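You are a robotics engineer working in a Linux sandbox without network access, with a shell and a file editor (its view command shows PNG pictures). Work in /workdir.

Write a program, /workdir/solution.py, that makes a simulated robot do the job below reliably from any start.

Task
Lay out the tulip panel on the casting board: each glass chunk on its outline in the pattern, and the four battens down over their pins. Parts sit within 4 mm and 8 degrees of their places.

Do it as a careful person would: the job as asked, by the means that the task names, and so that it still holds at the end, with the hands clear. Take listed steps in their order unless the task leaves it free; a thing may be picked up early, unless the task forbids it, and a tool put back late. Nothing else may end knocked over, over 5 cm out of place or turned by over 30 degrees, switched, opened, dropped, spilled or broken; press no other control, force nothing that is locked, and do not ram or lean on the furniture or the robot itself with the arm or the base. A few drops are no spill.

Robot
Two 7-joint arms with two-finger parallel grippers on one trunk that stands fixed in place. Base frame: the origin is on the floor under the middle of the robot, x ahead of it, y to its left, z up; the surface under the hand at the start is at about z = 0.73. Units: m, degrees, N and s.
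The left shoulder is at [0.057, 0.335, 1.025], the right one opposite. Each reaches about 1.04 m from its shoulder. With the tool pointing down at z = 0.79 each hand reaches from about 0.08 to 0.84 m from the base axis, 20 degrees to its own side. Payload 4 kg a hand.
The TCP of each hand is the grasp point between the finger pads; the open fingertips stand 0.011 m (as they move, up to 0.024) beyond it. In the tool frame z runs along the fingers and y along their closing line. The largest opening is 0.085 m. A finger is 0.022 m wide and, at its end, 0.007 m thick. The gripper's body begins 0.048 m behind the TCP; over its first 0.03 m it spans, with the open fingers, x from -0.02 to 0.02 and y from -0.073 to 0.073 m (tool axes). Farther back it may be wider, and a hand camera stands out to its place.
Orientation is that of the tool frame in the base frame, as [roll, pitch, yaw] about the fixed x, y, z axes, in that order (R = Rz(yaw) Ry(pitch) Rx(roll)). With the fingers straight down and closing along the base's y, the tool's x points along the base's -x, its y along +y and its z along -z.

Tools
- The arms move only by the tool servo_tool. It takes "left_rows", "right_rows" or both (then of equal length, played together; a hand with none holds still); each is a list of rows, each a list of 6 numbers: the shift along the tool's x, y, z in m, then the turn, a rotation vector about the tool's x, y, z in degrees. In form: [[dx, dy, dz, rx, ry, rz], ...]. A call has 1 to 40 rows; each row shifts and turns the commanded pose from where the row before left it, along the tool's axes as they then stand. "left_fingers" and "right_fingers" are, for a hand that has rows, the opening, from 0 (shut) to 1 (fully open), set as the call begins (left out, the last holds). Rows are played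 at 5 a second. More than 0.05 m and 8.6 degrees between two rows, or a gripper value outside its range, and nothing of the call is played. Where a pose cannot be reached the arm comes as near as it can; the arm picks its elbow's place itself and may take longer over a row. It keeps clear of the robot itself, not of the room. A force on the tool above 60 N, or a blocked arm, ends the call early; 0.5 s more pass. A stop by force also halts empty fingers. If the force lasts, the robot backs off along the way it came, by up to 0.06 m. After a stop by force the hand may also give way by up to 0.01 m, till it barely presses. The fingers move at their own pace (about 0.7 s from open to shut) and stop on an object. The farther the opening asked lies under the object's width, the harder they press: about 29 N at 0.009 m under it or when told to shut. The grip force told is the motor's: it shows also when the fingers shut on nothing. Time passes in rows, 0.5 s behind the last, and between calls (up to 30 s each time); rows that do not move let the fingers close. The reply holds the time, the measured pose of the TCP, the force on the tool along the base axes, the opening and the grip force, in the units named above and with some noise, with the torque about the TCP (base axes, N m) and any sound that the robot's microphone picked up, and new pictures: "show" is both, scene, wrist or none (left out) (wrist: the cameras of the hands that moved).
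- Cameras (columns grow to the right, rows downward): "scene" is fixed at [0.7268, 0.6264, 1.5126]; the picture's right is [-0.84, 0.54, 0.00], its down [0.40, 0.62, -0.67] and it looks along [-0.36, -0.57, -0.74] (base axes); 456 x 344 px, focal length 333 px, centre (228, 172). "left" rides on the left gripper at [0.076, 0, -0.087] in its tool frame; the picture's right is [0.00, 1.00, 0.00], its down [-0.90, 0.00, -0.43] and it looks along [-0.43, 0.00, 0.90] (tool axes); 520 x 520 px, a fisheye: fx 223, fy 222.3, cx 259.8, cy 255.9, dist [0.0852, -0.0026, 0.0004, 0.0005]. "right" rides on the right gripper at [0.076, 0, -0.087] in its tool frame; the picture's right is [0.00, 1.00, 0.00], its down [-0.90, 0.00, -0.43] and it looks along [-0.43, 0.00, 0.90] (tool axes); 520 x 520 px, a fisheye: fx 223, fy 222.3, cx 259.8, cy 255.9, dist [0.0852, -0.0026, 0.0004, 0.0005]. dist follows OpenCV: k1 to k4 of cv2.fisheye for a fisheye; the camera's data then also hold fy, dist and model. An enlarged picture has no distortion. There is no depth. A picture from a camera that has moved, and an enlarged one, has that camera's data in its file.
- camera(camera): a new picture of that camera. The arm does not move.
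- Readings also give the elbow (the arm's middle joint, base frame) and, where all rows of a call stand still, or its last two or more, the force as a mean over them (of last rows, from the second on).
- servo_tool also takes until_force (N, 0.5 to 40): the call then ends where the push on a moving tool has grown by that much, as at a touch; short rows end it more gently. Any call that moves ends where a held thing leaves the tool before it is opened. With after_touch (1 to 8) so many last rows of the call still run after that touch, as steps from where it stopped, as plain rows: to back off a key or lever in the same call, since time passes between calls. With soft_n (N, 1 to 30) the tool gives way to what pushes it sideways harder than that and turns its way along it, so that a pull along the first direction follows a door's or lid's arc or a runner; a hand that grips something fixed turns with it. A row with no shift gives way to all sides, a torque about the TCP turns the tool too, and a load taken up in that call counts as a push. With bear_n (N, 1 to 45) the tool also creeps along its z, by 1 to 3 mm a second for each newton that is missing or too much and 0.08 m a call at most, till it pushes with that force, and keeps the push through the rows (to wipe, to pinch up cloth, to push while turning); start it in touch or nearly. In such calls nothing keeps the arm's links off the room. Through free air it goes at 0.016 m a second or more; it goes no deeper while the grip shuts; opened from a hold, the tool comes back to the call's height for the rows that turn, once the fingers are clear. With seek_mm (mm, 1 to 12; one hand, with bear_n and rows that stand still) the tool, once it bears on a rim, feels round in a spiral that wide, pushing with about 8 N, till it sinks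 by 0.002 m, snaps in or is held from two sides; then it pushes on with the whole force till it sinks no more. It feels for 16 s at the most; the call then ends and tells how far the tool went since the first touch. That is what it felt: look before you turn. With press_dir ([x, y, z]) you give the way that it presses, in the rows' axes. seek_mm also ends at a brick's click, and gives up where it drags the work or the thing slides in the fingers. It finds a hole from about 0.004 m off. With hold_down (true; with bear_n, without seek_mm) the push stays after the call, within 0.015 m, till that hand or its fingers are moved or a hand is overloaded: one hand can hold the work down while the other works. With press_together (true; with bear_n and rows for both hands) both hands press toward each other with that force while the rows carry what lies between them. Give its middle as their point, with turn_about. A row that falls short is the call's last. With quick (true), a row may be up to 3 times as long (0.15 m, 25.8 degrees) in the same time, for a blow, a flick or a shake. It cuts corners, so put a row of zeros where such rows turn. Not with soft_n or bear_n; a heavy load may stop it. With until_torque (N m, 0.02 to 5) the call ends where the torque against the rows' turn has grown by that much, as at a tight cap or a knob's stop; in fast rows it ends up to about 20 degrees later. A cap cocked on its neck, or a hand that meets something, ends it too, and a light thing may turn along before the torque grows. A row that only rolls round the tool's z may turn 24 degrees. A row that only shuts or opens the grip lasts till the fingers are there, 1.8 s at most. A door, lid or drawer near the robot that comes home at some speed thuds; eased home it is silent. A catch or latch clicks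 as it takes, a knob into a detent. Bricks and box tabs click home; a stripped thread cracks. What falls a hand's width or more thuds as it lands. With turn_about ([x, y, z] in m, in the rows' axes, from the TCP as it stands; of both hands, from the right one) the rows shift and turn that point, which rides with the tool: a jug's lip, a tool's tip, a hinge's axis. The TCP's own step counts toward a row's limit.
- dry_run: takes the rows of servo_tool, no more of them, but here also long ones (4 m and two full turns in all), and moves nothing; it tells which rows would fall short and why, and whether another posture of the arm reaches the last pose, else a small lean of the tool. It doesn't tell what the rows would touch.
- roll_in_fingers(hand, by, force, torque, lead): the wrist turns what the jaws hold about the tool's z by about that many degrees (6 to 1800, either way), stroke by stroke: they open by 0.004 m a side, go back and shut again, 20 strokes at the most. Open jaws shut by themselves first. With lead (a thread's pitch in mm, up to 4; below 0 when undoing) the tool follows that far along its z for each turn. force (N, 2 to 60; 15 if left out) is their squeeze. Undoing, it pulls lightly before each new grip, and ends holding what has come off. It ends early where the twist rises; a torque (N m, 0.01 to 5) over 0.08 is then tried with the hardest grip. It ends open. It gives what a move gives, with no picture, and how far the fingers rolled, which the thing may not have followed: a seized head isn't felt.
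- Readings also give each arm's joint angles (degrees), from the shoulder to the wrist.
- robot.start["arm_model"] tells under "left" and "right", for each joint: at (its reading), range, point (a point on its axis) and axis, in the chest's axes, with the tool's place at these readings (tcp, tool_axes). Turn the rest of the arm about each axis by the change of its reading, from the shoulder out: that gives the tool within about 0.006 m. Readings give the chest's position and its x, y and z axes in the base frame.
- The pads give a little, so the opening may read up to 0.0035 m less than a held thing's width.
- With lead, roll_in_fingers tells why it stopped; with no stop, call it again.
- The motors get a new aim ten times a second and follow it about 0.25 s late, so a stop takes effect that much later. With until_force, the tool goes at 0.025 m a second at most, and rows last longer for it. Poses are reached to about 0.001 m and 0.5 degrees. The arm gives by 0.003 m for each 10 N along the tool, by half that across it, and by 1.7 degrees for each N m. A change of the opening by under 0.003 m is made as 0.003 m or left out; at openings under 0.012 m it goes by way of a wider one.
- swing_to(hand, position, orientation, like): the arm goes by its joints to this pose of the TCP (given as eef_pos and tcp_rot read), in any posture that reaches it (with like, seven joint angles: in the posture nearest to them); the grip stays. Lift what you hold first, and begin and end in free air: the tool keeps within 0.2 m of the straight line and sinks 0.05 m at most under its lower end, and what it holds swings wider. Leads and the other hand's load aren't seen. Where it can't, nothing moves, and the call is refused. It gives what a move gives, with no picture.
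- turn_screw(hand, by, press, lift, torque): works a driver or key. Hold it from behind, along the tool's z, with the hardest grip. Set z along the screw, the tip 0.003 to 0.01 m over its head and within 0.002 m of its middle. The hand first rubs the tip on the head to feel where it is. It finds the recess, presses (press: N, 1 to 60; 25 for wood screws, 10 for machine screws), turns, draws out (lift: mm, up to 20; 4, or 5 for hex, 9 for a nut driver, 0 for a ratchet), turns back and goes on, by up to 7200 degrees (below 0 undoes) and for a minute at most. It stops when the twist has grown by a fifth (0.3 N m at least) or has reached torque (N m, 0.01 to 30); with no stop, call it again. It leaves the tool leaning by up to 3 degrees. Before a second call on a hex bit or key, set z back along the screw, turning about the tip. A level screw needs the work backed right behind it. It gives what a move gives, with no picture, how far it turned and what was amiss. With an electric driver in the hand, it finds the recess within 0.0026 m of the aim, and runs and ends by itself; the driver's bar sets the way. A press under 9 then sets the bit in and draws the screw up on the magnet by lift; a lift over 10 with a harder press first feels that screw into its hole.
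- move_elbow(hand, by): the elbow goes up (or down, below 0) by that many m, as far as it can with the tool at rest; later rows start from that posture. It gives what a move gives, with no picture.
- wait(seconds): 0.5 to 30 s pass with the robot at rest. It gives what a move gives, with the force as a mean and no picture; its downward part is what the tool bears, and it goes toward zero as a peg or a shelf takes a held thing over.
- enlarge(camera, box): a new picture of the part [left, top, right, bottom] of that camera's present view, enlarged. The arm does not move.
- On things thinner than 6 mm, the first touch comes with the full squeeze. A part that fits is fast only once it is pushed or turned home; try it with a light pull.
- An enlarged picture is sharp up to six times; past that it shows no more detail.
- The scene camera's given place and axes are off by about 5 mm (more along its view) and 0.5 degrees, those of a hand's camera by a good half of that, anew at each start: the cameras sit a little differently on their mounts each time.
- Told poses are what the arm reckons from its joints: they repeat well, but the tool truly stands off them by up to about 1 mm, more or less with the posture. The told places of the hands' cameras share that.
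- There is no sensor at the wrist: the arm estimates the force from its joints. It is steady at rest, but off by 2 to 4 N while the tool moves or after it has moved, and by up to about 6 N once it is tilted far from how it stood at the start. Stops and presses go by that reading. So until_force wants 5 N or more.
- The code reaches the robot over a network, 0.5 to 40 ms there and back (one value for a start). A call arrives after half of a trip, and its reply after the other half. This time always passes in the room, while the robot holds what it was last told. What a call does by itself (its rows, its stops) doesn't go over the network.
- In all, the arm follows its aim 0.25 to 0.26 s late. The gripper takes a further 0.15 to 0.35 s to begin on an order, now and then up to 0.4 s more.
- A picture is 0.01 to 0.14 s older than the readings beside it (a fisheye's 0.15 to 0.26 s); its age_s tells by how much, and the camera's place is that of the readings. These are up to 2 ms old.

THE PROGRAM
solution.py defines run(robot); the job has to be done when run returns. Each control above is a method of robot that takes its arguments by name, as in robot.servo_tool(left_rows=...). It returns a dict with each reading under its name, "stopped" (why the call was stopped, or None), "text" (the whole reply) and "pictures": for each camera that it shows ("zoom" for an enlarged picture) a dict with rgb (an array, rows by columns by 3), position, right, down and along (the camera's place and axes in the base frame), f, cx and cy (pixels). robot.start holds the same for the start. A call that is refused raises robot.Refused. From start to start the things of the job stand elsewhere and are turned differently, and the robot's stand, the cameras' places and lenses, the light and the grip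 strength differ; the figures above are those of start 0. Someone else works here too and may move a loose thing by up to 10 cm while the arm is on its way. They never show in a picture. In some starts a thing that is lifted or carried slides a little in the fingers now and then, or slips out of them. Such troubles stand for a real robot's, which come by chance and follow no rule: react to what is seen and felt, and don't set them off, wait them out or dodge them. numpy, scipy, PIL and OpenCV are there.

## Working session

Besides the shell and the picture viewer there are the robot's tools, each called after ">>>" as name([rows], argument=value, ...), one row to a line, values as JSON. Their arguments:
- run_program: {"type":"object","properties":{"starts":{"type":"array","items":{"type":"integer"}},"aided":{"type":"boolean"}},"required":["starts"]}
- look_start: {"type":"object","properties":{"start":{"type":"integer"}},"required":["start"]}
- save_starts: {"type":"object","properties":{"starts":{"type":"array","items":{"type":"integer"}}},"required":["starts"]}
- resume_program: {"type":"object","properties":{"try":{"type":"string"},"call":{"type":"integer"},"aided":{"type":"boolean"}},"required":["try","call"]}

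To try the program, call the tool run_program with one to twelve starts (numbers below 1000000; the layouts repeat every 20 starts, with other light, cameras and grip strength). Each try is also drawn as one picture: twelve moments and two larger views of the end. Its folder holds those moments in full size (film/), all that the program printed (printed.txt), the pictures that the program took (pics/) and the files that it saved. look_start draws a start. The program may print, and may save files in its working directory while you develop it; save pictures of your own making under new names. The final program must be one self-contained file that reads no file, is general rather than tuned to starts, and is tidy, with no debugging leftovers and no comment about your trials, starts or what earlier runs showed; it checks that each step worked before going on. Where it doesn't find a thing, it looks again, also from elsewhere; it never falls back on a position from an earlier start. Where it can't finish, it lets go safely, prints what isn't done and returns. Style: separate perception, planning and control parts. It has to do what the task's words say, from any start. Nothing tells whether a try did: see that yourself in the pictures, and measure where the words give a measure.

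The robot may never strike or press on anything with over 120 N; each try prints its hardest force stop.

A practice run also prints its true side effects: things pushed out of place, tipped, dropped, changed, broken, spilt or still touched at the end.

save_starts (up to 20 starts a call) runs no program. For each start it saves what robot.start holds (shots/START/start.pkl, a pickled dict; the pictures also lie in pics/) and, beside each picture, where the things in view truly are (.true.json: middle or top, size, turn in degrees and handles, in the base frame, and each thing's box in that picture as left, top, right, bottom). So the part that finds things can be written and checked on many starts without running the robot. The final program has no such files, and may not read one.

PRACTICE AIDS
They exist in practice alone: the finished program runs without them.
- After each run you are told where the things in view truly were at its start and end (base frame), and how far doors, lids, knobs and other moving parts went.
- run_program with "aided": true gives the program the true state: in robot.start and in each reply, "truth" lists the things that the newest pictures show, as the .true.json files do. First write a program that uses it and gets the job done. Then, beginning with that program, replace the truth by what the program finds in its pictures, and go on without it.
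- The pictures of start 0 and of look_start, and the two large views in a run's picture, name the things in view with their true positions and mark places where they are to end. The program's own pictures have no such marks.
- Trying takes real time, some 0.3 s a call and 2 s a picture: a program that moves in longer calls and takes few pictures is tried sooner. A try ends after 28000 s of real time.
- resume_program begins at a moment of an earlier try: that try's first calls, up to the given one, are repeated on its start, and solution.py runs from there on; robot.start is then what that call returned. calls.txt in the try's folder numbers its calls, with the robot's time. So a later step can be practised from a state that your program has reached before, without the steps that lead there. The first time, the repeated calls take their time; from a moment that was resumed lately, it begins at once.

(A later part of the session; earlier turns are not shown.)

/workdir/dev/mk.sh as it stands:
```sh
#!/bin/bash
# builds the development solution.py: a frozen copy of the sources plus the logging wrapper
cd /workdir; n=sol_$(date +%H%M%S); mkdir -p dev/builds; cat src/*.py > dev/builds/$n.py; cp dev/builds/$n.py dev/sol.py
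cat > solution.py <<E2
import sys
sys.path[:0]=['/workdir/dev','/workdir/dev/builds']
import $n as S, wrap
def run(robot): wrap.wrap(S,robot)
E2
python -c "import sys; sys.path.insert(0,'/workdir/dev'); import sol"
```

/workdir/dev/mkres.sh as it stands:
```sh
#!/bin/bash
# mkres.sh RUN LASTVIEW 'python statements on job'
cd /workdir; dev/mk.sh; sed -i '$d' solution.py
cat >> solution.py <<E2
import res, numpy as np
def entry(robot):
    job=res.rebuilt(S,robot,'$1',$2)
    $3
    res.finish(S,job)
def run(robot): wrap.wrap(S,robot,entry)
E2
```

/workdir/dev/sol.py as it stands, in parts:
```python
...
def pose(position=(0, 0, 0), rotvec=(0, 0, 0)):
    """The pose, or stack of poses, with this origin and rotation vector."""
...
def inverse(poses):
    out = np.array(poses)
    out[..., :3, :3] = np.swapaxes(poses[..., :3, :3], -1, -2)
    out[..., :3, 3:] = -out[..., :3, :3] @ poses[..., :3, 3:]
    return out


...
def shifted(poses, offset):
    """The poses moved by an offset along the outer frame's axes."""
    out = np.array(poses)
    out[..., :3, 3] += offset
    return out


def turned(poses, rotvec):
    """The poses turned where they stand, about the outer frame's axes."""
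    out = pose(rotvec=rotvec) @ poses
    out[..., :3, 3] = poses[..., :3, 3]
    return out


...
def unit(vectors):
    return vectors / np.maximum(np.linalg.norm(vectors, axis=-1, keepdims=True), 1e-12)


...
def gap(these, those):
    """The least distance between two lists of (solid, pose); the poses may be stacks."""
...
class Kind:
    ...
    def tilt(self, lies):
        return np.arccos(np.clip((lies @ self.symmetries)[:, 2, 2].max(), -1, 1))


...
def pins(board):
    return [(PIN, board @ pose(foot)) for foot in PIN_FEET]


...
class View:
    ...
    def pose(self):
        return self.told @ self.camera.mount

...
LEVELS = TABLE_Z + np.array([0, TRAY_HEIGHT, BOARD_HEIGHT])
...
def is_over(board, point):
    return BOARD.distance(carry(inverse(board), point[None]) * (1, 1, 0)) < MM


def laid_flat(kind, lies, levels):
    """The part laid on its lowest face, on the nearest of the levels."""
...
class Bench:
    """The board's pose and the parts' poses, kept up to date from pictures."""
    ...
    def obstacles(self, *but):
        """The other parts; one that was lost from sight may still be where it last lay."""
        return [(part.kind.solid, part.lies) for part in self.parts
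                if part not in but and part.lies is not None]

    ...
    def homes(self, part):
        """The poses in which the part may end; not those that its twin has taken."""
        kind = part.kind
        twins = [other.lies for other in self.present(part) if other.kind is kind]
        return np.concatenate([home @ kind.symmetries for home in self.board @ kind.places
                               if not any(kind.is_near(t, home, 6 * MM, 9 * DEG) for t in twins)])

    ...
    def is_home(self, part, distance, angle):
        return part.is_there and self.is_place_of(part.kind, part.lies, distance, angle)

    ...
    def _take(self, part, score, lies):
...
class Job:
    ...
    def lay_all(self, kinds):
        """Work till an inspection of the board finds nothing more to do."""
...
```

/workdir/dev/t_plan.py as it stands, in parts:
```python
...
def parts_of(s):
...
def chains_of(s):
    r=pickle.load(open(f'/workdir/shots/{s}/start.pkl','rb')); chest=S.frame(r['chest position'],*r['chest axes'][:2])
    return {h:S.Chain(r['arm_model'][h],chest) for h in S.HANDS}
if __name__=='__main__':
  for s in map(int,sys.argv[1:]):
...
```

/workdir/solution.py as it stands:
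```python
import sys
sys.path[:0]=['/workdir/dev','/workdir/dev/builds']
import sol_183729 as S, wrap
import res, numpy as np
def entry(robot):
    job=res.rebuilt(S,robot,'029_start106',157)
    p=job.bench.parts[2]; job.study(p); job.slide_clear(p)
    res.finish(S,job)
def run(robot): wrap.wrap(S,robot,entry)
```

```bash
cd /workdir; sed 's/  */ /g' runs/031_start106/log.txt | cut -c1-150 | head -60; sed -n 1,22p dev/t_plan.py
```

```text
 11 r1068 c4 find short batten v1,2 1.08 at[ 444 -232 752] t0/0 err[ 0.4 -0.2 0. ] y0 
 11 r1068 c4 ODD slide_clear short batten
 13 r1068 c4 ODD slide short batten
 24 r1080 c7 ODD push [-35. -0.1 0. ] short [ 0. -0.5 0.1]
 26 r1081 c8 inspect
 26 r1081 c8 look_over_board [ 1.6 -1.6 0. 3.1]
 44 r1097 c16 board r v3,4,5,6 [491.3 -16.1 748. ] y-91.01 err[ 1.3 -0.1]
 45 r1097 c16 LAY short batten 1
 56 r1108 c20 find short batten v7,8 1.10 at[ 414 -232 752] t0/0 err[ 1.9 -0.2 0. ] y0 moved [-30.5 0. 0. ]
 67 r1116 c24 find short batten v9,10 1.06 at[ 413 -232 752] t0/0 err[ 1.2 -0.1 0. ] y1 
 67 r1116 c24 move r lean0 spare2.9 tip[71 0 6] > r lean0 spare1.2 tip[71 0 6]
 77 r1127 c28 took w0.0 [ 0.6 -0.7 -0.2] [ 0.6 -1.2 0.7]
 87 r1131 c32 slide v13 [0. 0. 0.] 0.80
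 97 r1137 c33 lowered [-0.1 0.5 -0. ] [-0.2 -0.1 -0.3] F [-2.9 -1.4 6.6] False
 109 r1149 c39 board r v14,15 [491.2 -16.5 748. ] y-91.09 err[ 1.2 -0.5]
 110 r1149 c39 find short batten v14,15 0.95 at[494 105 760] t0/0 err[0.9 0. 0. ] y-0 home 0.6 0.2 
 110 r1149 c39 revise brown chunk v14,15 0.40 at[425 53 759] t0/0 err[ 0.9 -0.5 0. ] y-0 home 0.2 0.1 
 110 r1149 c39 LAY long batten 1
 122 r1159 c43 find long batten v16,17 1.03 at[ 491 -209 752] t0/0 err[ 1. -0. 0.] y0 
 124 r1159 c43 move r lean0 spare7.0 tip[ 8 0 -4] > r lean0 spare1.2 tip[ 8 0 -4]
 135 r1172 c47 took w0.0 [-0.1 -0.1 -0.3] [ 0.3 -0.9 -0.1]
 145 r1177 c51 slide v20 [-0. 0. 0.] 0.99
 155 r1184 c52 lowered [-0.5 -0.1 -0. ] [-0.1 -0.2 0.3] F [-1.3 -1.2 7. ] False
 169 r1195 c58 board r v21,22 [491.1 -16. 748. ] y-91.00 err[ 1.1 -0. ]
 171 r1195 c58 find long batten v21,22 1.09 at[394 -15 760] t0/0 err[1.1 0.1 0. ] y0 home 0.5 0.1 
 171 r1195 c58 LAY long batten 1
 183 r1206 c62 find long batten v23,24 0.98 at[ 521 -318 752] t0/0 err[ 0.1 -0.4 0. ] y-0 
 183 r1206 c62 move r lean0 spare7.0 tip[20 0 -4] > r lean0 spare1.3 tip[20 0 -4]
 195 r1217 c66 took w0.0 [ 0.7 0.1 -0.1] [-0.6 -0.6 -1.5]
 206 r1222 c70 slide v27 [-0. 0. 0.] 0.95
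 217 r1229 c71 lowered [-0.2 0.1 0.4] [-0.1 -0.2 -0.2] F [-4. -0.2 5.2] False
 232 r1240 c77 board r v28,29 [492. -16.2 748. ] y-91.08 err[ 2. -0.2]
 233 r1240 c77 find long batten v28,29 1.08 at[589 -18 760] t0/0 err[1.6 0.4 0. ] y-0 home 0.5 0.0 
 234 r1240 c77 inspect
 234 r1240 c77 look_over_board [ 1.6 -1.6 0. 3.1]
 252 r1254 c85 board r v30,31,32,33 [491.6 -16.2 748. ] y-91.03 err[ 1.6 -0.2]
 254 r1254 c85 revise purple chunk v30,31,32,33 0.40 at[425 -84 759] t0/0 err[0.9 1. 0. ] y-1 home 2.3 0.5 
 259 r1261 c86 FINAL lon 0.7 0.1 lon 0.4 0.0 sho 0.5 0.3 sho 0.4 0.3 blu 0.7 0.7 pin 1.6 0.1 ora 0.4 0.9 red 0.4 0.4 yel 0.7 0.0 cre 1.6 0.1 gre 0.6 0
 259 r1261 c86 END
from lib import *
import pickle
FOUND={}
def parts_of(s):
    T=truth(s); B=true_board(T); out=[]
    for t in T:
        if t['name'] not in KIND: continue
        k=KIND[t['name']]; P=true_pose(t); o=k.solid.outline; mid=(o.min(0)+o.max(0))/2
        if t['tilt']>80:
            best=None
            for r in k.rests[1:]:
                if abs(r[2,2])>0.1: continue
                z=S.carry(r,np.array([[*mid,0]]))[0]
                e=min(abs(t['centre'][2]-z[2]-l) for l in (0.73,0.74))
                if best is None or e<best[0]: best=(e,r,z)
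            _,r,z=best; R=S.pose(rotvec=S.UP*(np.radians(t['yaw'])-S.yaw_of(r)))@r; R[:3,3]=0
            P=S.shifted(R,np.array(t['centre'])-S.carry(R,np.array([[*mid,0]]))[0])
        elif t['tilt']>2:
            f=[q for q in T if q['name']==('batten board' if k.is_batten else 'felt board')]
            f=np.array(f[0]['centre']) if f else B[:3,3]+[0,-0.29 if k.is_batten else 0.31,0]
            d=(np.array(t['centre'])-f)[:2]/[0.131,0.157]; a=np.argmax(abs(d)); u=np.zeros(3); u[a]=np.sign(d[a])
            if k.is_batten: u=P[:3,1]*np.sign(P[1,1])*-1
```

```bash
cd /workdir/dev; sed -n 22,40p t_plan.py; cat > t_logic.py <<'E'
"""the job's logic with perfect eyes and hands, after an awkward disturbance"""
from lib import *
from t_plan import *
import io,contextlib
cv2.setNumThreads(1)
class Sim(S.Job):
    def __init__(J,s,rng,mode):
        P,B=parts_of(s); J.chains=chains_of(s); J.bench=S.Bench(); J.bench.board=B; J.rng=rng; J.ops=[]; J.mode=mode
        J.hands={h:types.SimpleNamespace(name=h,part=None,tool=S.pose((0.4,0,0.9))) for h in S.HANDS}
        for p in J.bench.parts:
            q=next(q for q in P if q[0] is p.kind); P[:]=[x for x in P if x is not q]
            lies=q[1]
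            if 2<q[2]<80: lies=S.laid_flat(p.kind,lies,S.LEVELS[1:2])
            J.bench._take(p,1,lies)
        J.victim=J.bench.parts[rng.integers(14) if rng.random()<0.6 else rng.integers(4)]; J.note=''
    def disturb(J,p):
        k,B,rng=p.kind,J.bench,J.rng
        for n in range(3000):
            if J.mode=='shove':
                a=rng.uniform(0,7); lies=S.turned(S.shifted(p.lies,rng.uniform(.04,.1)*np.array([np.cos(a),np.sin(a),0])),S.UP*rng.normal(0,.04))
                if S.gap([(k.solid,lies)],[(S.BOARD,B.board)])<0.001: continue
                want=0.008
            else:
                u=rng.uniform(0,1); at=u*p.centre+(1-u)*B.homes(p)[0][:3,3]+rng.normal(0,0.02,3)
                over=S.is_over(B.board,at); r=k.rests[0] if rng.random()<.4 else k.rests[rng.integers(len(k.rests))]
                lies=S.pose([*at[:2],0.748 if over else rng.choice([0.73,0.74])],S.UP*rng.uniform(0,7))@r
                if not over and S.gap([(k.solid,lies)],[(S.BOARD,B.board)])<0.0005: continue
                if S.gap([(k.solid,lies)],S.pins(B.board))<0: continue
                want=0.015
            g=S.gap([(k.solid,lies)],B.obstacles(p))
            if 0<g and (g<want or n>300): break
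        else: return
        p.lies=lies; J.note=f'{p.kind.name} t{np.degrees(k.tilt(lies)):.0f} z{lies[2,3]*1000:.0f} gap{g*1000:.0f} {"on" if S.is_over(B.board,p.centre) else "off"}'
    def study(J,p):
        if p is J.victim: J.victim=None; J.disturb(p)
    def survey(J,c): pass
    def inspect(J): pass
    def empty_hands(J): pass
    def carry_home(J,p,m):
        p.lies=m.goal if p.kind.is_batten else S.shifted(m.goal,np.r_[J.rng.normal(0,0.0005,2),0]); J.ops.append('H' if m.meeting is None else 'X')
    def fetch(J,p,m): J.held=p; J.ops.append(('P' if m.meeting is None else 'PX')+':'+p.kind.name[:3])
    def put_aside(J,h,m): J.held.lies=m.goal
    def slide(J,p,sl):
        p.slides+=1; J.ops.append('push' if sl.is_push else 'drag')
        if sl.is_push: d=(sl.end-sl.start)[:3,3]; p.lies=S.shifted(p.lies,d-0.005*S.unit(d))
        elif S.is_over(J.bench.board,p.centre): p.lies=sl.end@S.inverse(sl.start)@p.lies
def one(n,mode):
    rng=np.random.default_rng(n); J=Sim(n%20,rng,mode); t=time.time(); out=io.StringIO()
    with contextlib.redirect_stdout(out):
        J.lay_all(S.CHUNKS); J.lay_all(S.CHUNKS+S.BATTENS)
    left=[p.kind.name for p in J.bench.parts if not J.bench.is_home(p,*S.ALLOWED)]
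    odd=[o for o in J.ops if o not in 'HX']; T=out.getvalue().count('Trouble')
    if left or odd or T or len(J.ops)!=14: print(mode,n,J.note,'ops',len(J.ops),*odd[:12],'troubles',T,'LEFT' if left else '',*left,f'{time.time()-t:.0f}s',flush=True)
    return J,out.getvalue()
if __name__=='__main__':
    for n in range(int(sys.argv[2]),int(sys.argv[3])): one(n,sys.argv[1])
    print('done')
E
export OMP_NUM_THREADS=1 OPENBLAS_NUM_THREADS=1; (timeout 1500 python t_logic.py shove 0 100 > /tmp/shove.txt 2>&1 &); sleep 3; (timeout 1500 python t_logic.py drop 100 200 > /tmp/drop.txt 2>&1 &); sleep 560; cat /tmp/shove.txt /tmp/drop.txt
```

```text
            if k.is_batten: u=P[:3,1]*np.sign(P[1,1])*-1
            P=S.turned(P,np.cross(S.UP,u)*np.radians(t['tilt'])); P=S.shifted(P,S.UP*(0.73-S.lowest([(k.solid,P)])))
        out.append([k,P,t['tilt']])
    order=S.CHUNKS+S.BATTENS[::-1]
    return sorted(out,key=lambda p:order.index(p[0])),B
def lean(T): return round(np.degrees(np.arccos(-T[2,2].clip(-1,1))))
def chains_of(s):
    r=pickle.load(open(f'/workdir/shots/{s}/start.pkl','rb')); chest=S.frame(r['chest position'],*r['chest axes'][:2])
    return {h:S.Chain(r['arm_model'][h],chest) for h in S.HANDS}
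if __name__=='__main__':
  for s in map(int,sys.argv[1:]):
    P,B=parts_of(s); C=chains_of(s); line=[]; t0=time.time()
    for p in P:
        k,lies,tl=p; t1=time.time()
        pl=S.Planner(k,[(q[0].solid,q[1]) for q in P if q is not p],B,C)
        goals=pl.free(np.array([B@pc@sy for pc in k.places for sy in k.symmetries]),-0.002)
        m=pl.move(lies,goals)
        if m is None: line.append(f'{k.name[:4]}(t{tl}):NONE'); p[1]=goals[0]; continue
        def d(g,at):
shove 0 short batten t0 z752 gap6 off ops 14 troubles 1  19s
shove 3 short batten t0 z752 gap4 off ops 14 troubles 1  11s
shove 5 long batten t0 z752 gap4 off ops 15 P:lon troubles 1  12s
shove 6 red chunk t0 z751 gap0 off ops 14 troubles 1  7s
shove 7 short batten t0 z752 gap3 off ops 14 troubles 1  9s
shove 8 short batten t90 z740 gap4 off ops 14 troubles 1  12s
shove 17 long batten t0 z752 gap7 off ops 15 push troubles 2  18s
shove 18 short batten t0 z752 gap2 off ops 14 troubles 1  9s
shove 20 short batten t0 z752 gap2 off ops 14 troubles 1  10s
shove 27 long batten t0 z752 gap3 off ops 15 push troubles 2  16s
shove 28 long batten t0 z752 gap5 off ops 16 push P:lon troubles 2  20s
shove 37 short batten t0 z752 gap6 off ops 14 troubles 1  14s
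shove 39 short batten t0 z752 gap1 off ops 14 troubles 1  12s
shove 42 short batten t0 z752 gap0 off ops 14 troubles 1  12s
shove 47 short batten t0 z752 gap3 off ops 14 troubles 1  11s
shove 50 short batten t0 z752 gap3 off ops 14 troubles 1  14s
drop 111 green chunk t0 z751 gap9 off ops 14 troubles 1  9s
drop 130 pink chunk t0 z751 gap8 off ops 14 troubles 1  7s
drop 132 short batten t90 z750 gap5 off ops 14 troubles 1  17s
drop 138 green chunk t180 z751 gap3 off ops 15 PX:gre troubles 0  25s
drop 142 red chunk t180 z751 gap4 off ops 16 push PX:red troubles 0  37s
drop 143 cream chunk t180 z741 gap12 off ops 15 PX:cre troubles 0  22s
drop 149 teal chunk t180 z759 gap2 on ops 15 PX:tea troubles 0  27s
```

```bash
sleep 570; tail -n +17 /tmp/shove.txt; tail -n +8 /tmp/drop.txt
```

```text
shove 62 short batten t0 z752 gap5 off ops 14 troubles 1  10s
shove 70 blue chunk t0 z751 gap0 off ops 14 troubles 1  12s
shove 71 orange chunk t0 z751 gap2 off ops 14 troubles 1  13s
shove 80 long batten t0 z752 gap1 off ops 15 P:lon troubles 1  13s
shove 82 short batten t0 z752 gap2 off ops 14 troubles 1  10s
shove 84 long batten t0 z752 gap6 off ops 15 push troubles 2  18s
shove 86 long batten t0 z752 gap6 off ops 16 push P:lon troubles 2  21s
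shove 89 short batten t0 z752 gap5 off ops 14 troubles 1  10s
shove 93 short batten t0 z752 gap6 off ops 14 troubles 1  11s
shove 95 long batten t0 z752 gap1 off ops 15 P:lon troubles 1  13s
shove 97 long batten t0 z752 gap4 off ops 15 push troubles 2  16s
done
drop 160 pink chunk t180 z741 gap6 off ops 15 PX:pin troubles 1  19s
drop 173 green chunk t180 z751 gap4 off ops 15 PX:gre troubles 0  18s
drop 195 short batten t0 z742 gap7 off ops 14 troubles 1  10s
done
```

```bash
cd /workdir/dev; export OMP_NUM_THREADS=1 OPENBLAS_NUM_THREADS=1; (nice timeout 3400 python t_logic.py shove 200 480 > /tmp/shove.txt 2>&1 &); sleep 3; (nice timeout 3400 python t_logic.py drop 500 780 > /tmp/drop.txt 2>&1 &); sleep 3; cd ..; dev/mkres.sh 024_start76 111 'pass'
```

```text
(no output)
```

>>> resume_program(try="024_start76", call=289, aided=true)

```text
start 76: the program ran to its end; ended at 1121 s after 122 calls; force stops 0; side effects: none; picture: runs/032_start76/film.png
truly, at the start (base frame, m): casting board middle [0.474, -0.055, 0.747], turned -86.0 degrees; long batten middle [0.455, -0.266, 0.752], turned -179.0 degrees; long batten middle [0.456, -0.366, 0.752], turned -179.0 degrees; short batten middle [0.456, -0.316, 0.752], turned -179.0 degrees; short batten middle [0.447, -0.439, 0.752], turned -17.0 degrees; red glass chunk middle [0.371, 0.283, 0.751], turned 82.0 degrees; pink glass chunk middle [0.634, 0.318, 0.751], turned -91.0 degrees; orange glass chunk middle [0.371, 0.154, 0.751], turned -80.0 degrees; cream glass chunk middle [0.371, 0.219, 0.751], turned -97.0 degrees; green glass chunk middle [0.489, 0.341, 0.751], turned 71.0 degrees; teal glass chunk middle [0.572, 0.227, 0.751], turned -162.0 degrees; yellow glass chunk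 middle [0.454, 0.203, 0.751], turned 7.0 degrees; blue glass chunk middle [0.581, 0.154, 0.751], turned -99.0 degrees; brown glass chunk middle [0.5, 0.167, 0.751], turned 93.0 degrees; purple glass chunk middle [0.392, 0.355, 0.751], turned -144.0 degrees; felt board middle [0.476, 0.251, 0.735], turned -90.0 degrees
truly, at the end (base frame, m): casting board middle [0.474, -0.055, 0.747], turned -86.0 degrees; long batten middle [0.571, -0.048, 0.76], turned -87.0 degrees; long batten middle [0.378, -0.06, 0.76], turned -86.0 degrees; short batten middle [0.467, 0.067, 0.76], turned 4.0 degrees; short batten middle [0.482, -0.176, 0.76], turned 3.0 degrees; red glass chunk middle [0.52, -0.052, 0.759], turned -87.0 degrees; pink glass chunk middle [0.517, -0.008, 0.759], turned -87.0 degrees; orange glass chunk middle [0.522, -0.096, 0.759], turned -87.0 degrees; cream glass chunk middle [0.434, -0.058, 0.759], turned -86.0 degrees; green glass chunk middle [0.447, 0.006, 0.759], turned -87.0 degrees; teal glass chunk middle [0.46, -0.113, 0.759], turned -86.0 degrees; yellow glass chunk middle [0.541, -0.139, 0.759], turned 4.0 degrees; blue glass chunk middle [0.514, 0.034, 0.759], turned -86.0 degrees; brown glass chunk middle [0.404, 0.006, 0.759], turned -87.0 degrees; purple glass chunk middle [0.416, -0.123, 0.759], turned -86.0 degrees; batten board middle [0.456, -0.341, 0.735], turned -89.0 degrees
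```

```bash
cd /workdir; sed 's/  */ /g' runs/032_start76/log.txt | cut -c1-150 | grep -v " board r\| board l" | head -36;  grep -c . /tmp/shove.txt /tmp/drop.txt; grep -h "LEFT\|Error\|troubles [3-9]" /tmp/shove.txt /tmp/drop.txt; tail -qn1 /tmp/shove.txt /tmp/drop.txt; dev/mk.sh
```

```text
 1 r 0 c0 inspect
 1 r 0 c0 look_over_board [ 1.6 -1.6 0. 3.1]
 23 r 781 c8 LAY short batten 1
 38 r 793 c12 find short batten v5,6 0.64 at[ 450 -214 740] t90/90 err[-0.1 0.5 0. ] y0 
 52 r 803 c16 find short batten v5,6,7,8 0.68 at[ 450 -214 740] t90/90 err[-0.1 0.6 0. ] y0 
 57 r 803 c16 move None
 57 r 803 c16 ODD make_way short batten
 59 r 803 c16 ODD in the way []
 60 r 803 c16 ODD in the way []
 60 r 803 c16 ODD park short batten
 79 r 822 c20 find short batten v9,10 0.62 at[ 450 -214 740] t90/90 err[-0.2 0.5 0. ] y0 
 94 r 832 c24 find short batten v9,10,11,12 0.68 at[ 450 -215 740] t90/90 err[-0.3 0.5 0. ] y0 
 100 r 832 c24 move None
 106 r 832 c24 move None
 106 r 832 c24 ODD slide_clear short batten
 107 r 832 c24 ODD slide short batten
 125 r 858 c27 ODD push [-34.9 -3.1 0. ] short [-0.3 0.2 0.5]
 136 r 867 c32 find short batten v13,14 0.68 at[ 419 -217 740] t90/90 err[-0.3 0.1 0. ] y-0 moved [-31. -2.3 0. ]
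 146 r 875 c36 find short batten v15,16 0.64 at[ 419 -217 740] t90/90 err[-0.2 -0. 0. ] y-0 
 162 r 890 c40 find short batten v15,16,17,18 0.71 at[ 419 -217 740] t90/90 err[-0.3 -0.1 0. ] y-0 
 165 r 890 c40 move r lean0 spare4.4 tip[71 2 0] > l lean0 spare1.3 tip[-20 0 4]
 171 r 898 c41 look_over_board
 204 r 926 c50 took w0.2 [ 0.1 -0.5 0. ] [-0.8 -2. 1.1]
 206 r 926 c51 hand_over
 233 r 948 c56 took w-0.1 [ 0.7 0.4 -0.2] [-0.4 -1.8 1.1]
 247 r 956 c61 slide v23 [-0. 0. 0.] 0.97
 256 r 962 c62 lowered [ 0.1 -0.3 0.2] [ 0.1 -0.1 0. ] F [-4.8 -2.6 11.2] False
 273 r 974 c68 find short batten v24,25 1.04 at[467 67 760] t180/0 err[0.4 0.4 0. ] y-0 home 1.0 0.3 
 273 r 974 c68 LAY long batten 1
 292 r 988 c73 find long batten v26,27 1.04 at[ 456 -366 752] t0/0 err[0.1 0.2 0. ] y-0 
 295 r 988 c73 move r lean0 spare7.0 tip[12 0 -4] > r lean0 spare1.2 tip[12 0 -4]
 295 r 988 c73 look_over_board
 303 r 997 c75 swing r ['look_over_board'] [ 4 49 -55 80 41 71 -59] to [438 -56 896] 4 from [511 -51 896] -177
 328 r1022 c83 took w-0.1 [-0.2 -0.4 -1.1] [-0.1 -3.3 0.6]
 339 r1028 c87 slide v32 [-0. 0. 0.] 0.91
 350 r1034 c88 lowered [0.4 0.2 1.9] [ 0. -0.2 -0. ] F [-1.6 -3. 12.3] False
/tmp/shove.txt:28
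/tmp/drop.txt:15
drop 574 teal chunk t120 z746 gap6 off ops 13 troubles 8 LEFT teal chunk 124s
shove 338 short batten t0 z752 gap2 off ops 14 troubles 1  11s
drop 605 purple chunk t180 z759 gap7 on ops 15 PX:pur troubles 0  19s
```

>>> run_program(starts=[106,91,92,94,95,96,97,98], aided=true)

```text
start 106: the program ran to its end; ended at 1088 s after 409 calls; force stops 0; side effects: none; picture: runs/033_start106/film.png
truly, at the start (base frame, m): casting board middle [0.49, -0.016, 0.747], turned -91.0 degrees; long batten middle [0.49, -0.209, 0.752], turned -180.0 degrees; long batten middle [0.521, -0.318, 0.752], turned -3.0 degrees; short batten middle [0.49, -0.259, 0.752], turned -180.0 degrees; short batten middle [0.442, -0.412, 0.742], turned 179.0 degrees; red glass chunk middle [0.378, 0.328, 0.751], turned 82.0 degrees; pink glass chunk middle [0.575, 0.415, 0.751], turned -173.0 degrees; orange glass chunk middle [0.378, 0.199, 0.751], turned -80.0 degrees; cream glass chunk middle [0.416, 0.249, 0.751], turned -86.0 degrees; green glass chunk middle [0.473, 0.403, 0.751], turned 35.0 degrees; teal glass chunk middle [0.575, 0.263, 0.751], turned -89.0 degrees; yellow glass chunk middle [0.494, 0.271, 0.751], turned 139.0 degrees; blue glass chunk middle [0.602, 0.177, 0.751], turned 73.0 degrees; brown glass chunk middle [0.483, 0.199, 0.751], turned -174.0 degrees; purple glass chunk middle [0.342, 0.444, 0.746], turned -28.0 degrees; felt board middle [0.483, 0.295, 0.735], turned -90.0 degrees
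truly, at the end (base frame, m): casting board middle [0.49, -0.016, 0.747], turned -91.0 degrees; long batten middle [0.393, -0.015, 0.76], turned -91.0 degrees; long batten middle [0.587, -0.018, 0.76], turned 89.0 degrees; short batten middle [0.488, -0.138, 0.76], turned 179.0 degrees; short batten middle [0.493, 0.105, 0.76], turned 179.0 degrees; red glass chunk middle [0.535, -0.017, 0.759], turned -92.0 degrees; pink glass chunk middle [0.537, 0.027, 0.759], turned -91.0 degrees; orange glass chunk middle [0.534, -0.062, 0.759], turned -91.0 degrees; cream glass chunk middle [0.45, -0.016, 0.759], turned -91.0 degrees; green glass chunk middle [0.468, 0.046, 0.759], turned -91.0 degrees; teal glass chunk middle [0.471, -0.073, 0.759], turned -91.0 degrees; yellow glass chunk middle [0.55, -0.106, 0.759], turned 134.0 degrees; blue glass chunk middle [0.538, 0.07, 0.759], turned -91.0 degrees; brown glass chunk middle [0.425, 0.049, 0.759], turned -91.0 degrees; purple glass chunk middle [0.426, -0.079, 0.759], turned -91.0 degrees; felt board middle [0.483, 0.295, 0.735], turned -90.0 degrees
The panel is laid out.

start 91: the program ran to its end; ended at 979 s after 368 calls; force stops 0; side effects: none; picture: runs/033_start91/film.png
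truly, at the start (base frame, m): casting board middle [0.356, -0.017, 0.747], turned 95.0 degrees; long batten middle [0.374, -0.224, 0.752], turned -176.0 degrees; long batten middle [0.381, -0.324, 0.752], turned -176.0 degrees; short batten middle [0.378, -0.274, 0.752], turned -176.0 degrees; short batten middle [0.442, -0.412, 0.749], turned 166.0 degrees; red glass chunk middle [0.271, 0.323, 0.751], turned 84.0 degrees; pink glass chunk middle [0.464, 0.401, 0.751], turned -114.0 degrees; orange glass chunk middle [0.276, 0.194, 0.751], turned -78.0 degrees; cream glass chunk middle [0.273, 0.259, 0.751], turned -95.0 degrees; green glass chunk middle [0.373, 0.392, 0.751], turned -156.0 degrees; teal glass chunk middle [0.482, 0.299, 0.751], turned -33.0 degrees; yellow glass chunk middle [0.353, 0.314, 0.751], turned -138.0 degrees; blue glass chunk middle [0.485, 0.202, 0.751], turned -97.0 degrees; brown glass chunk middle [0.37, 0.205, 0.751], turned -27.0 degrees; purple glass chunk middle [0.268, 0.388, 0.751], turned 7.0 degrees; felt board middle [0.377, 0.295, 0.735], turned -88.0 degrees
truly, at the end (base frame, m): casting board middle [0.356, -0.017, 0.747], turned 95.0 degrees; long batten middle [0.453, -0.008, 0.76], turned -85.0 degrees; long batten middle [0.26, -0.025, 0.76], turned -85.0 degrees; short batten middle [0.346, 0.104, 0.76], turned -175.0 degrees; short batten middle [0.367, -0.139, 0.76], turned -175.0 degrees; red glass chunk middle [0.311, -0.02, 0.759], turned 95.0 degrees; pink glass chunk middle [0.316, -0.065, 0.759], turned 95.0 degrees; orange glass chunk middle [0.309, 0.023, 0.759], turned 95.0 degrees; cream glass chunk middle [0.397, -0.013, 0.759], turned 95.0 degrees; green glass chunk middle [0.385, -0.076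, 0.759], turned 94.0 degrees; teal glass chunk middle [0.369, 0.043, 0.759], turned 95.0 degrees; yellow glass chunk middle [0.289, 0.065, 0.759], turned -130.0 degrees; blue glass chunk middle [0.318, -0.108, 0.759], turned 95.0 degrees; brown glass chunk middle [0.429, -0.076, 0.759], turned 95.0 degrees; purple glass chunk middle [0.414, 0.054, 0.759], turned 95.0 degrees; batten board middle [0.379, -0.299, 0.735], turned -86.0 degrees
The panel is laid out.

start 92: the program ran to its end; ended at 967 s after 361 calls; force stops 0; side effects: none; picture: runs/033_start92/film.png
truly, at the start (base frame, m): casting board middle [0.434, -0.071, 0.747], turned -164.0 degrees; long batten middle [0.429, -0.269, 0.752], turned -179.0 degrees; long batten middle [0.431, -0.369, 0.752], turned -179.0 degrees; short batten middle [0.43, -0.319, 0.752], turned -179.0 degrees; short batten middle [0.505, -0.473, 0.74], turned -171.0 degrees; red glass chunk middle [0.315, 0.283, 0.751], turned 80.0 degrees; pink glass chunk middle [0.514, 0.354, 0.751], turned 119.0 degrees; orange glass chunk middle [0.325, 0.148, 0.751], turned 13.0 degrees; cream glass chunk middle [0.313, 0.219, 0.751], turned -99.0 degrees; green glass chunk middle [0.428, 0.362, 0.751], turned 179.0 degrees; teal glass chunk middle [0.5, 0.234, 0.751], turned 36.0 degrees; yellow glass chunk middle [0.419, 0.247, 0.751], turned -80.0 degrees; blue glass chunk middle [0.52, 0.147, 0.751], turned -101.0 degrees; brown glass chunk middle [0.415, 0.151, 0.751], turned -176.0 degrees; purple glass chunk middle [0.316, 0.387, 0.751], turned -55.0 degrees; felt board middle [0.419, 0.247, 0.735], turned -92.0 degrees
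truly, at the end (base frame, m): casting board middle [0.434, -0.071, 0.747], turned -164.0 degrees; long batten middle [0.408, 0.021, 0.76], turned -164.0 degrees; long batten middle [0.462, -0.164, 0.76], turned -164.0 degrees; short batten middle [0.318, -0.105, 0.76], turned 106.0 degrees; short batten middle [0.551, -0.037, 0.76], turned -74.0 degrees; red glass chunk middle [0.447, -0.113, 0.759], turned -163.0 degrees; pink glass chunk middle [0.489, -0.104, 0.759], turned -163.0 degrees; orange glass chunk middle [0.405, -0.127, 0.759], turned -164.0 degrees; cream glass chunk middle [0.423, -0.033, 0.759], turned -164.0 degrees; green glass chunk middle [0.486, -0.031, 0.759], turned -163.0 degrees; teal glass chunk middle [0.373, -0.071, 0.759], turned -164.0 degrees; yellow glass chunk middle [0.367, -0.153, 0.759], turned -73.0 degrees; blue glass chunk middle [0.531, -0.09, 0.759], turned -163.0 degrees; brown glass chunk middle [0.478, 0.011, 0.759], turned -163.0 degrees; purple glass chunk middle [0.355, -0.029, 0.759], turned -164.0 degrees; batten board middle [0.431, -0.344, 0.735], turned -89.0 degrees
The panel is laid out.

start 94: the program ran to its end; ended at 846 s after 326 calls; force stops 0; side effects: none; picture: runs/033_start94/film.png
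truly, at the start (base frame, m): casting board middle [0.438, -0.11, 0.747], turned -90.0 degrees; long batten middle [0.531, -0.319, 0.752], turned -179.0 degrees; long batten middle [0.437, -0.424, 0.752], turned 172.0 degrees; short batten middle [0.444, -0.374, 0.752], turned 172.0 degrees; short batten middle [0.431, -0.473, 0.752], turned 172.0 degrees; red glass chunk middle [0.331, 0.228, 0.751], turned 80.0 degrees; pink glass chunk middle [0.526, 0.328, 0.749], turned -27.0 degrees; orange glass chunk middle [0.326, 0.099, 0.751], turned -82.0 degrees; cream glass chunk middle [0.328, 0.163, 0.751], turned -99.0 degrees; green glass chunk middle [0.439, 0.288, 0.751], turned -160.0 degrees; teal glass chunk middle [0.525, 0.173, 0.751], turned -88.0 degrees; yellow glass chunk middle [0.449, 0.144, 0.751], turned -111.0 degrees; blue glass chunk middle [0.517, 0.089, 0.751], turned 151.0 degrees; brown glass chunk middle [0.43, 0.094, 0.751], turned -176.0 degrees; purple glass chunk middle [0.334, 0.292, 0.751], turned 3.0 degrees; felt board middle [0.435, 0.191, 0.735], turned -92.0 degrees
truly, at the end (base frame, m): casting board middle [0.438, -0.11, 0.747], turned -90.0 degrees; long batten middle [0.534, -0.11, 0.76], turned -90.0 degrees; long batten middle [0.341, -0.109, 0.76], turned 90.0 degrees; short batten middle [0.438, -0.232, 0.76], turned 180.0 degrees; short batten middle [0.437, 0.012, 0.76], turned -180.0 degrees; red glass chunk middle [0.484, -0.111, 0.759], turned -91.0 degrees; pink glass chunk middle [0.484, -0.066, 0.759], turned -90.0 degrees; orange glass chunk middle [0.482, -0.154, 0.759], turned -90.0 degrees; cream glass chunk middle [0.399, -0.109, 0.759], turned -90.0 degrees; green glass chunk middle [0.414, -0.048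, 0.759], turned -90.0 degrees; teal glass chunk middle [0.42, -0.168, 0.759], turned -90.0 degrees; yellow glass chunk middle [0.499, -0.197, 0.759], turned -135.0 degrees; blue glass chunk middle [0.483, -0.022, 0.759], turned -90.0 degrees; brown glass chunk middle [0.372, -0.045, 0.759], turned -90.0 degrees; purple glass chunk middle [0.374, -0.174, 0.759], turned -90.0 degrees; batten board middle [0.441, -0.399, 0.735], turned -98.0 degrees
The panel is laid out.

start 95: the program ran to its end; ended at 937 s after 363 calls; force stops 0; side effects: none; picture: runs/033_start95/film.png
truly, at the start (base frame, m): casting board middle [0.476, -0.096, 0.747], turned 174.0 degrees; long batten middle [0.483, -0.27, 0.752], turned -180.0 degrees; long batten middle [0.483, -0.37, 0.752], turned -180.0 degrees; short batten middle [0.483, -0.32, 0.752], turned -180.0 degrees; short batten middle [0.504, -0.453, 0.75], turned -8.0 degrees; red glass chunk middle [0.378, 0.278, 0.751], turned 82.0 degrees; pink glass chunk middle [0.608, 0.385, 0.748], turned -132.0 degrees; orange glass chunk middle [0.378, 0.149, 0.751], turned -80.0 degrees; cream glass chunk middle [0.378, 0.213, 0.751], turned -97.0 degrees; green glass chunk middle [0.483, 0.342, 0.751], turned -158.0 degrees; teal glass chunk middle [0.587, 0.284, 0.751], turned 110.0 degrees; yellow glass chunk middle [0.491, 0.207, 0.751], turned -148.0 degrees; blue glass chunk middle [0.588, 0.149, 0.751], turned -99.0 degrees; brown glass chunk middle [0.472, 0.078, 0.741], turned 162.0 degrees; purple glass chunk middle [0.378, 0.342, 0.751], turned 5.0 degrees; felt board middle [0.483, 0.245, 0.735], turned -90.0 degrees
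truly, at the end (base frame, m): casting board middle [0.476, -0.096, 0.747], turned 174.0 degrees; long batten middle [0.467, -0.193, 0.76], turned 174.0 degrees; long batten middle [0.487, 0.0, 0.76], turned 174.0 degrees; short batten middle [0.355, -0.084, 0.76], turned -96.0 degrees; short batten middle [0.598, -0.109, 0.76], turned -96.0 degrees; red glass chunk middle [0.471, -0.14, 0.759], turned 174.0 degrees; pink glass chunk middle [0.516, -0.146, 0.759], turned 174.0 degrees; orange glass chunk middle [0.428, -0.136, 0.759], turned 174.0 degrees; cream glass chunk middle [0.481, -0.055, 0.759], turned 174.0 degrees; green glass chunk middle [0.541, -0.078, 0.759], turned 174.0 degrees; teal glass chunk middle [0.422, -0.071, 0.759], turned 174.0 degrees; yellow glass chunk middle [0.383, -0.147, 0.759], turned -140.0 degrees; blue glass chunk middle [0.558, -0.15, 0.759], turned 174.0 degrees; brown glass chunk middle [0.549, -0.036, 0.759], turned 175.0 degrees; purple glass chunk middle [0.42, -0.026, 0.759], turned 174.0 degrees; batten board middle [0.483, -0.345, 0.735], turned -90.0 degrees
The panel is laid out.

start 96: the program ran to its end; ended at 967 s after 369 calls; force stops 0; side effects: none; picture: runs/033_start96/film.png
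truly, at the start (base frame, m): casting board middle [0.474, -0.055, 0.747], turned -86.0 degrees; long batten middle [0.455, -0.266, 0.752], turned -179.0 degrees; long batten middle [0.456, -0.366, 0.752], turned -179.0 degrees; short batten middle [0.456, -0.316, 0.752], turned -179.0 degrees; short batten middle [0.447, -0.439, 0.752], turned -17.0 degrees; red glass chunk middle [0.371, 0.283, 0.751], turned 82.0 degrees; pink glass chunk middle [0.634, 0.318, 0.751], turned -91.0 degrees; orange glass chunk middle [0.371, 0.154, 0.751], turned -80.0 degrees; cream glass chunk middle [0.371, 0.219, 0.751], turned -97.0 degrees; green glass chunk middle [0.489, 0.341, 0.751], turned 71.0 degrees; teal glass chunk middle [0.572, 0.227, 0.751], turned -162.0 degrees; yellow glass chunk middle [0.454, 0.203, 0.751], turned 7.0 degrees; blue glass chunk middle [0.581, 0.154, 0.751], turned -99.0 degrees; brown glass chunk middle [0.5, 0.167, 0.751], turned 93.0 degrees; purple glass chunk middle [0.392, 0.355, 0.751], turned -144.0 degrees; felt board middle [0.476, 0.251, 0.735], turned -90.0 degrees
truly, at the end (base frame, m): casting board middle [0.474, -0.055, 0.747], turned -86.0 degrees; long batten middle [0.377, -0.06, 0.76], turned -86.0 degrees; long batten middle [0.571, -0.048, 0.76], turned -86.0 degrees; short batten middle [0.482, -0.177, 0.76], turned -176.0 degrees; short batten middle [0.466, 0.067, 0.76], turned 4.0 degrees; red glass chunk middle [0.519, -0.052, 0.759], turned -87.0 degrees; pink glass chunk middle [0.517, -0.008, 0.759], turned -87.0 degrees; orange glass chunk middle [0.521, -0.096, 0.759], turned -87.0 degrees; cream glass chunk middle [0.434, -0.057, 0.759], turned -86.0 degrees; green glass chunk middle [0.447, 0.005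, 0.759], turned -87.0 degrees; teal glass chunk middle [0.46, -0.114, 0.759], turned -87.0 degrees; yellow glass chunk middle [0.539, -0.139, 0.759], turned 4.0 degrees; blue glass chunk middle [0.515, 0.035, 0.759], turned -87.0 degrees; brown glass chunk middle [0.404, 0.006, 0.759], turned -87.0 degrees; purple glass chunk middle [0.414, -0.123, 0.759], turned -87.0 degrees; batten board middle [0.456, -0.341, 0.735], turned -89.0 degrees
Trouble: the short batten slipped out of the fingers.
Trouble: the long batten slipped out of the fingers.
The panel is laid out.

start 97: the program ran to its end; ended at 895 s after 339 calls; force stops 0; side effects: none; picture: runs/033_start97/film.png
truly, at the start (base frame, m): casting board middle [0.426, -0.169, 0.747], turned -91.0 degrees; long batten middle [0.482, -0.371, 0.752], turned -180.0 degrees; long batten middle [0.482, -0.471, 0.752], turned -180.0 degrees; short batten middle [0.395, -0.411, 0.752], turned 0.0 degrees; short batten middle [0.483, -0.561, 0.75], turned 31.0 degrees; red glass chunk middle [0.328, 0.178, 0.751], turned 82.0 degrees; pink glass chunk middle [0.552, 0.259, 0.751], turned 133.0 degrees; orange glass chunk middle [0.316, 0.035, 0.751], turned -23.0 degrees; cream glass chunk middle [0.338, 0.108, 0.751], turned -96.0 degrees; green glass chunk middle [0.433, 0.242, 0.751], turned -158.0 degrees; teal glass chunk middle [0.538, 0.145, 0.751], turned -35.0 degrees; yellow glass chunk middle [0.424, 0.163, 0.751], turned 21.0 degrees; blue glass chunk middle [0.538, 0.049, 0.751], turned -99.0 degrees; brown glass chunk middle [0.433, 0.049, 0.751], turned -174.0 degrees; purple glass chunk middle [0.312, 0.281, 0.75], turned 44.0 degrees; felt board middle [0.433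, 0.145, 0.735], turned -90.0 degrees
truly, at the end (base frame, m): casting board middle [0.426, -0.169, 0.747], turned -91.0 degrees; long batten middle [0.329, -0.168, 0.76], turned -91.0 degrees; long batten middle [0.524, -0.171, 0.76], turned 89.0 degrees; short batten middle [0.424, -0.291, 0.76], turned -1.0 degrees; short batten middle [0.428, -0.048, 0.76], turned -1.0 degrees; red glass chunk middle [0.472, -0.17, 0.759], turned -91.0 degrees; pink glass chunk middle [0.472, -0.125, 0.759], turned -91.0 degrees; orange glass chunk middle [0.471, -0.213, 0.759], turned -90.0 degrees; cream glass chunk middle [0.387, -0.169, 0.759], turned -91.0 degrees; green glass chunk middle [0.404, -0.107, 0.759], turned -91.0 degrees; teal glass chunk middle [0.408, -0.228, 0.759], turned -91.0 degrees; yellow glass chunk middle [0.486, -0.257, 0.759], turned -1.0 degrees; blue glass chunk middle [0.474, -0.083, 0.759], turned -90.0 degrees; brown glass chunk middle [0.361, -0.103, 0.759], turned -90.0 degrees; purple glass chunk middle [0.361, -0.234, 0.759], turned -91.0 degrees; batten board middle [0.482, -0.446, 0.735], turned -90.0 degrees
The panel is laid out.

start 98: the program ran to its end; ended at 915 s after 358 calls; force stops 0; side effects: none; picture: runs/033_start98/film.png
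truly, at the start (base frame, m): casting board middle [0.456, -0.059, 0.747], turned -163.0 degrees; long batten middle [0.482, -0.256, 0.752], turned 179.0 degrees; long batten middle [0.481, -0.356, 0.752], turned 179.0 degrees; short batten middle [0.482, -0.306, 0.752], turned 179.0 degrees; short batten middle [0.437, -0.425, 0.752], turned 23.0 degrees; red glass chunk middle [0.369, 0.278, 0.751], turned 83.0 degrees; pink glass chunk middle [0.622, 0.345, 0.751], turned 21.0 degrees; orange glass chunk middle [0.372, 0.149, 0.751], turned -79.0 degrees; cream glass chunk middle [0.37, 0.214, 0.751], turned -96.0 degrees; green glass chunk middle [0.469, 0.37, 0.751], turned 89.0 degrees; teal glass chunk middle [0.58, 0.25, 0.751], turned -34.0 degrees; yellow glass chunk middle [0.467, 0.218, 0.751], turned 27.0 degrees; blue glass chunk middle [0.582, 0.153, 0.751], turned -98.0 degrees; brown glass chunk middle [0.477, 0.151, 0.751], turned -173.0 degrees; purple glass chunk middle [0.316, 0.394, 0.746], turned -135.0 degrees; felt board middle [0.475, 0.247, 0.735], turned -89.0 degrees
truly, at the end (base frame, m): casting board middle [0.456, -0.059, 0.747], turned -163.0 degrees; long batten middle [0.429, 0.033, 0.76], turned -163.0 degrees; long batten middle [0.485, -0.152, 0.76], turned -163.0 degrees; short batten middle [0.34, -0.094, 0.76], turned 107.0 degrees; short batten middle [0.573, -0.025, 0.76], turned 107.0 degrees; red glass chunk middle [0.47, -0.102, 0.759], turned -164.0 degrees; pink glass chunk middle [0.513, -0.09, 0.759], turned -164.0 degrees; orange glass chunk middle [0.427, -0.114, 0.759], turned -163.0 degrees; cream glass chunk middle [0.445, -0.021, 0.759], turned -164.0 degrees; green glass chunk middle [0.508, -0.019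, 0.759], turned -164.0 degrees; teal glass chunk middle [0.393, -0.06, 0.759], turned -164.0 degrees; yellow glass chunk middle [0.389, -0.142, 0.759], turned 17.0 degrees; blue glass chunk middle [0.552, -0.079, 0.759], turned -163.0 degrees; brown glass chunk middle [0.5, 0.023, 0.759], turned -164.0 degrees; purple glass chunk middle [0.377, -0.017, 0.759], turned -163.0 degrees; batten board middle [0.481, -0.331, 0.735], turned -91.0 degrees
Trouble: the red chunk slipped out of the fingers.
Trouble: the teal chunk slipped out of the fingers.
The panel is laid out.
```

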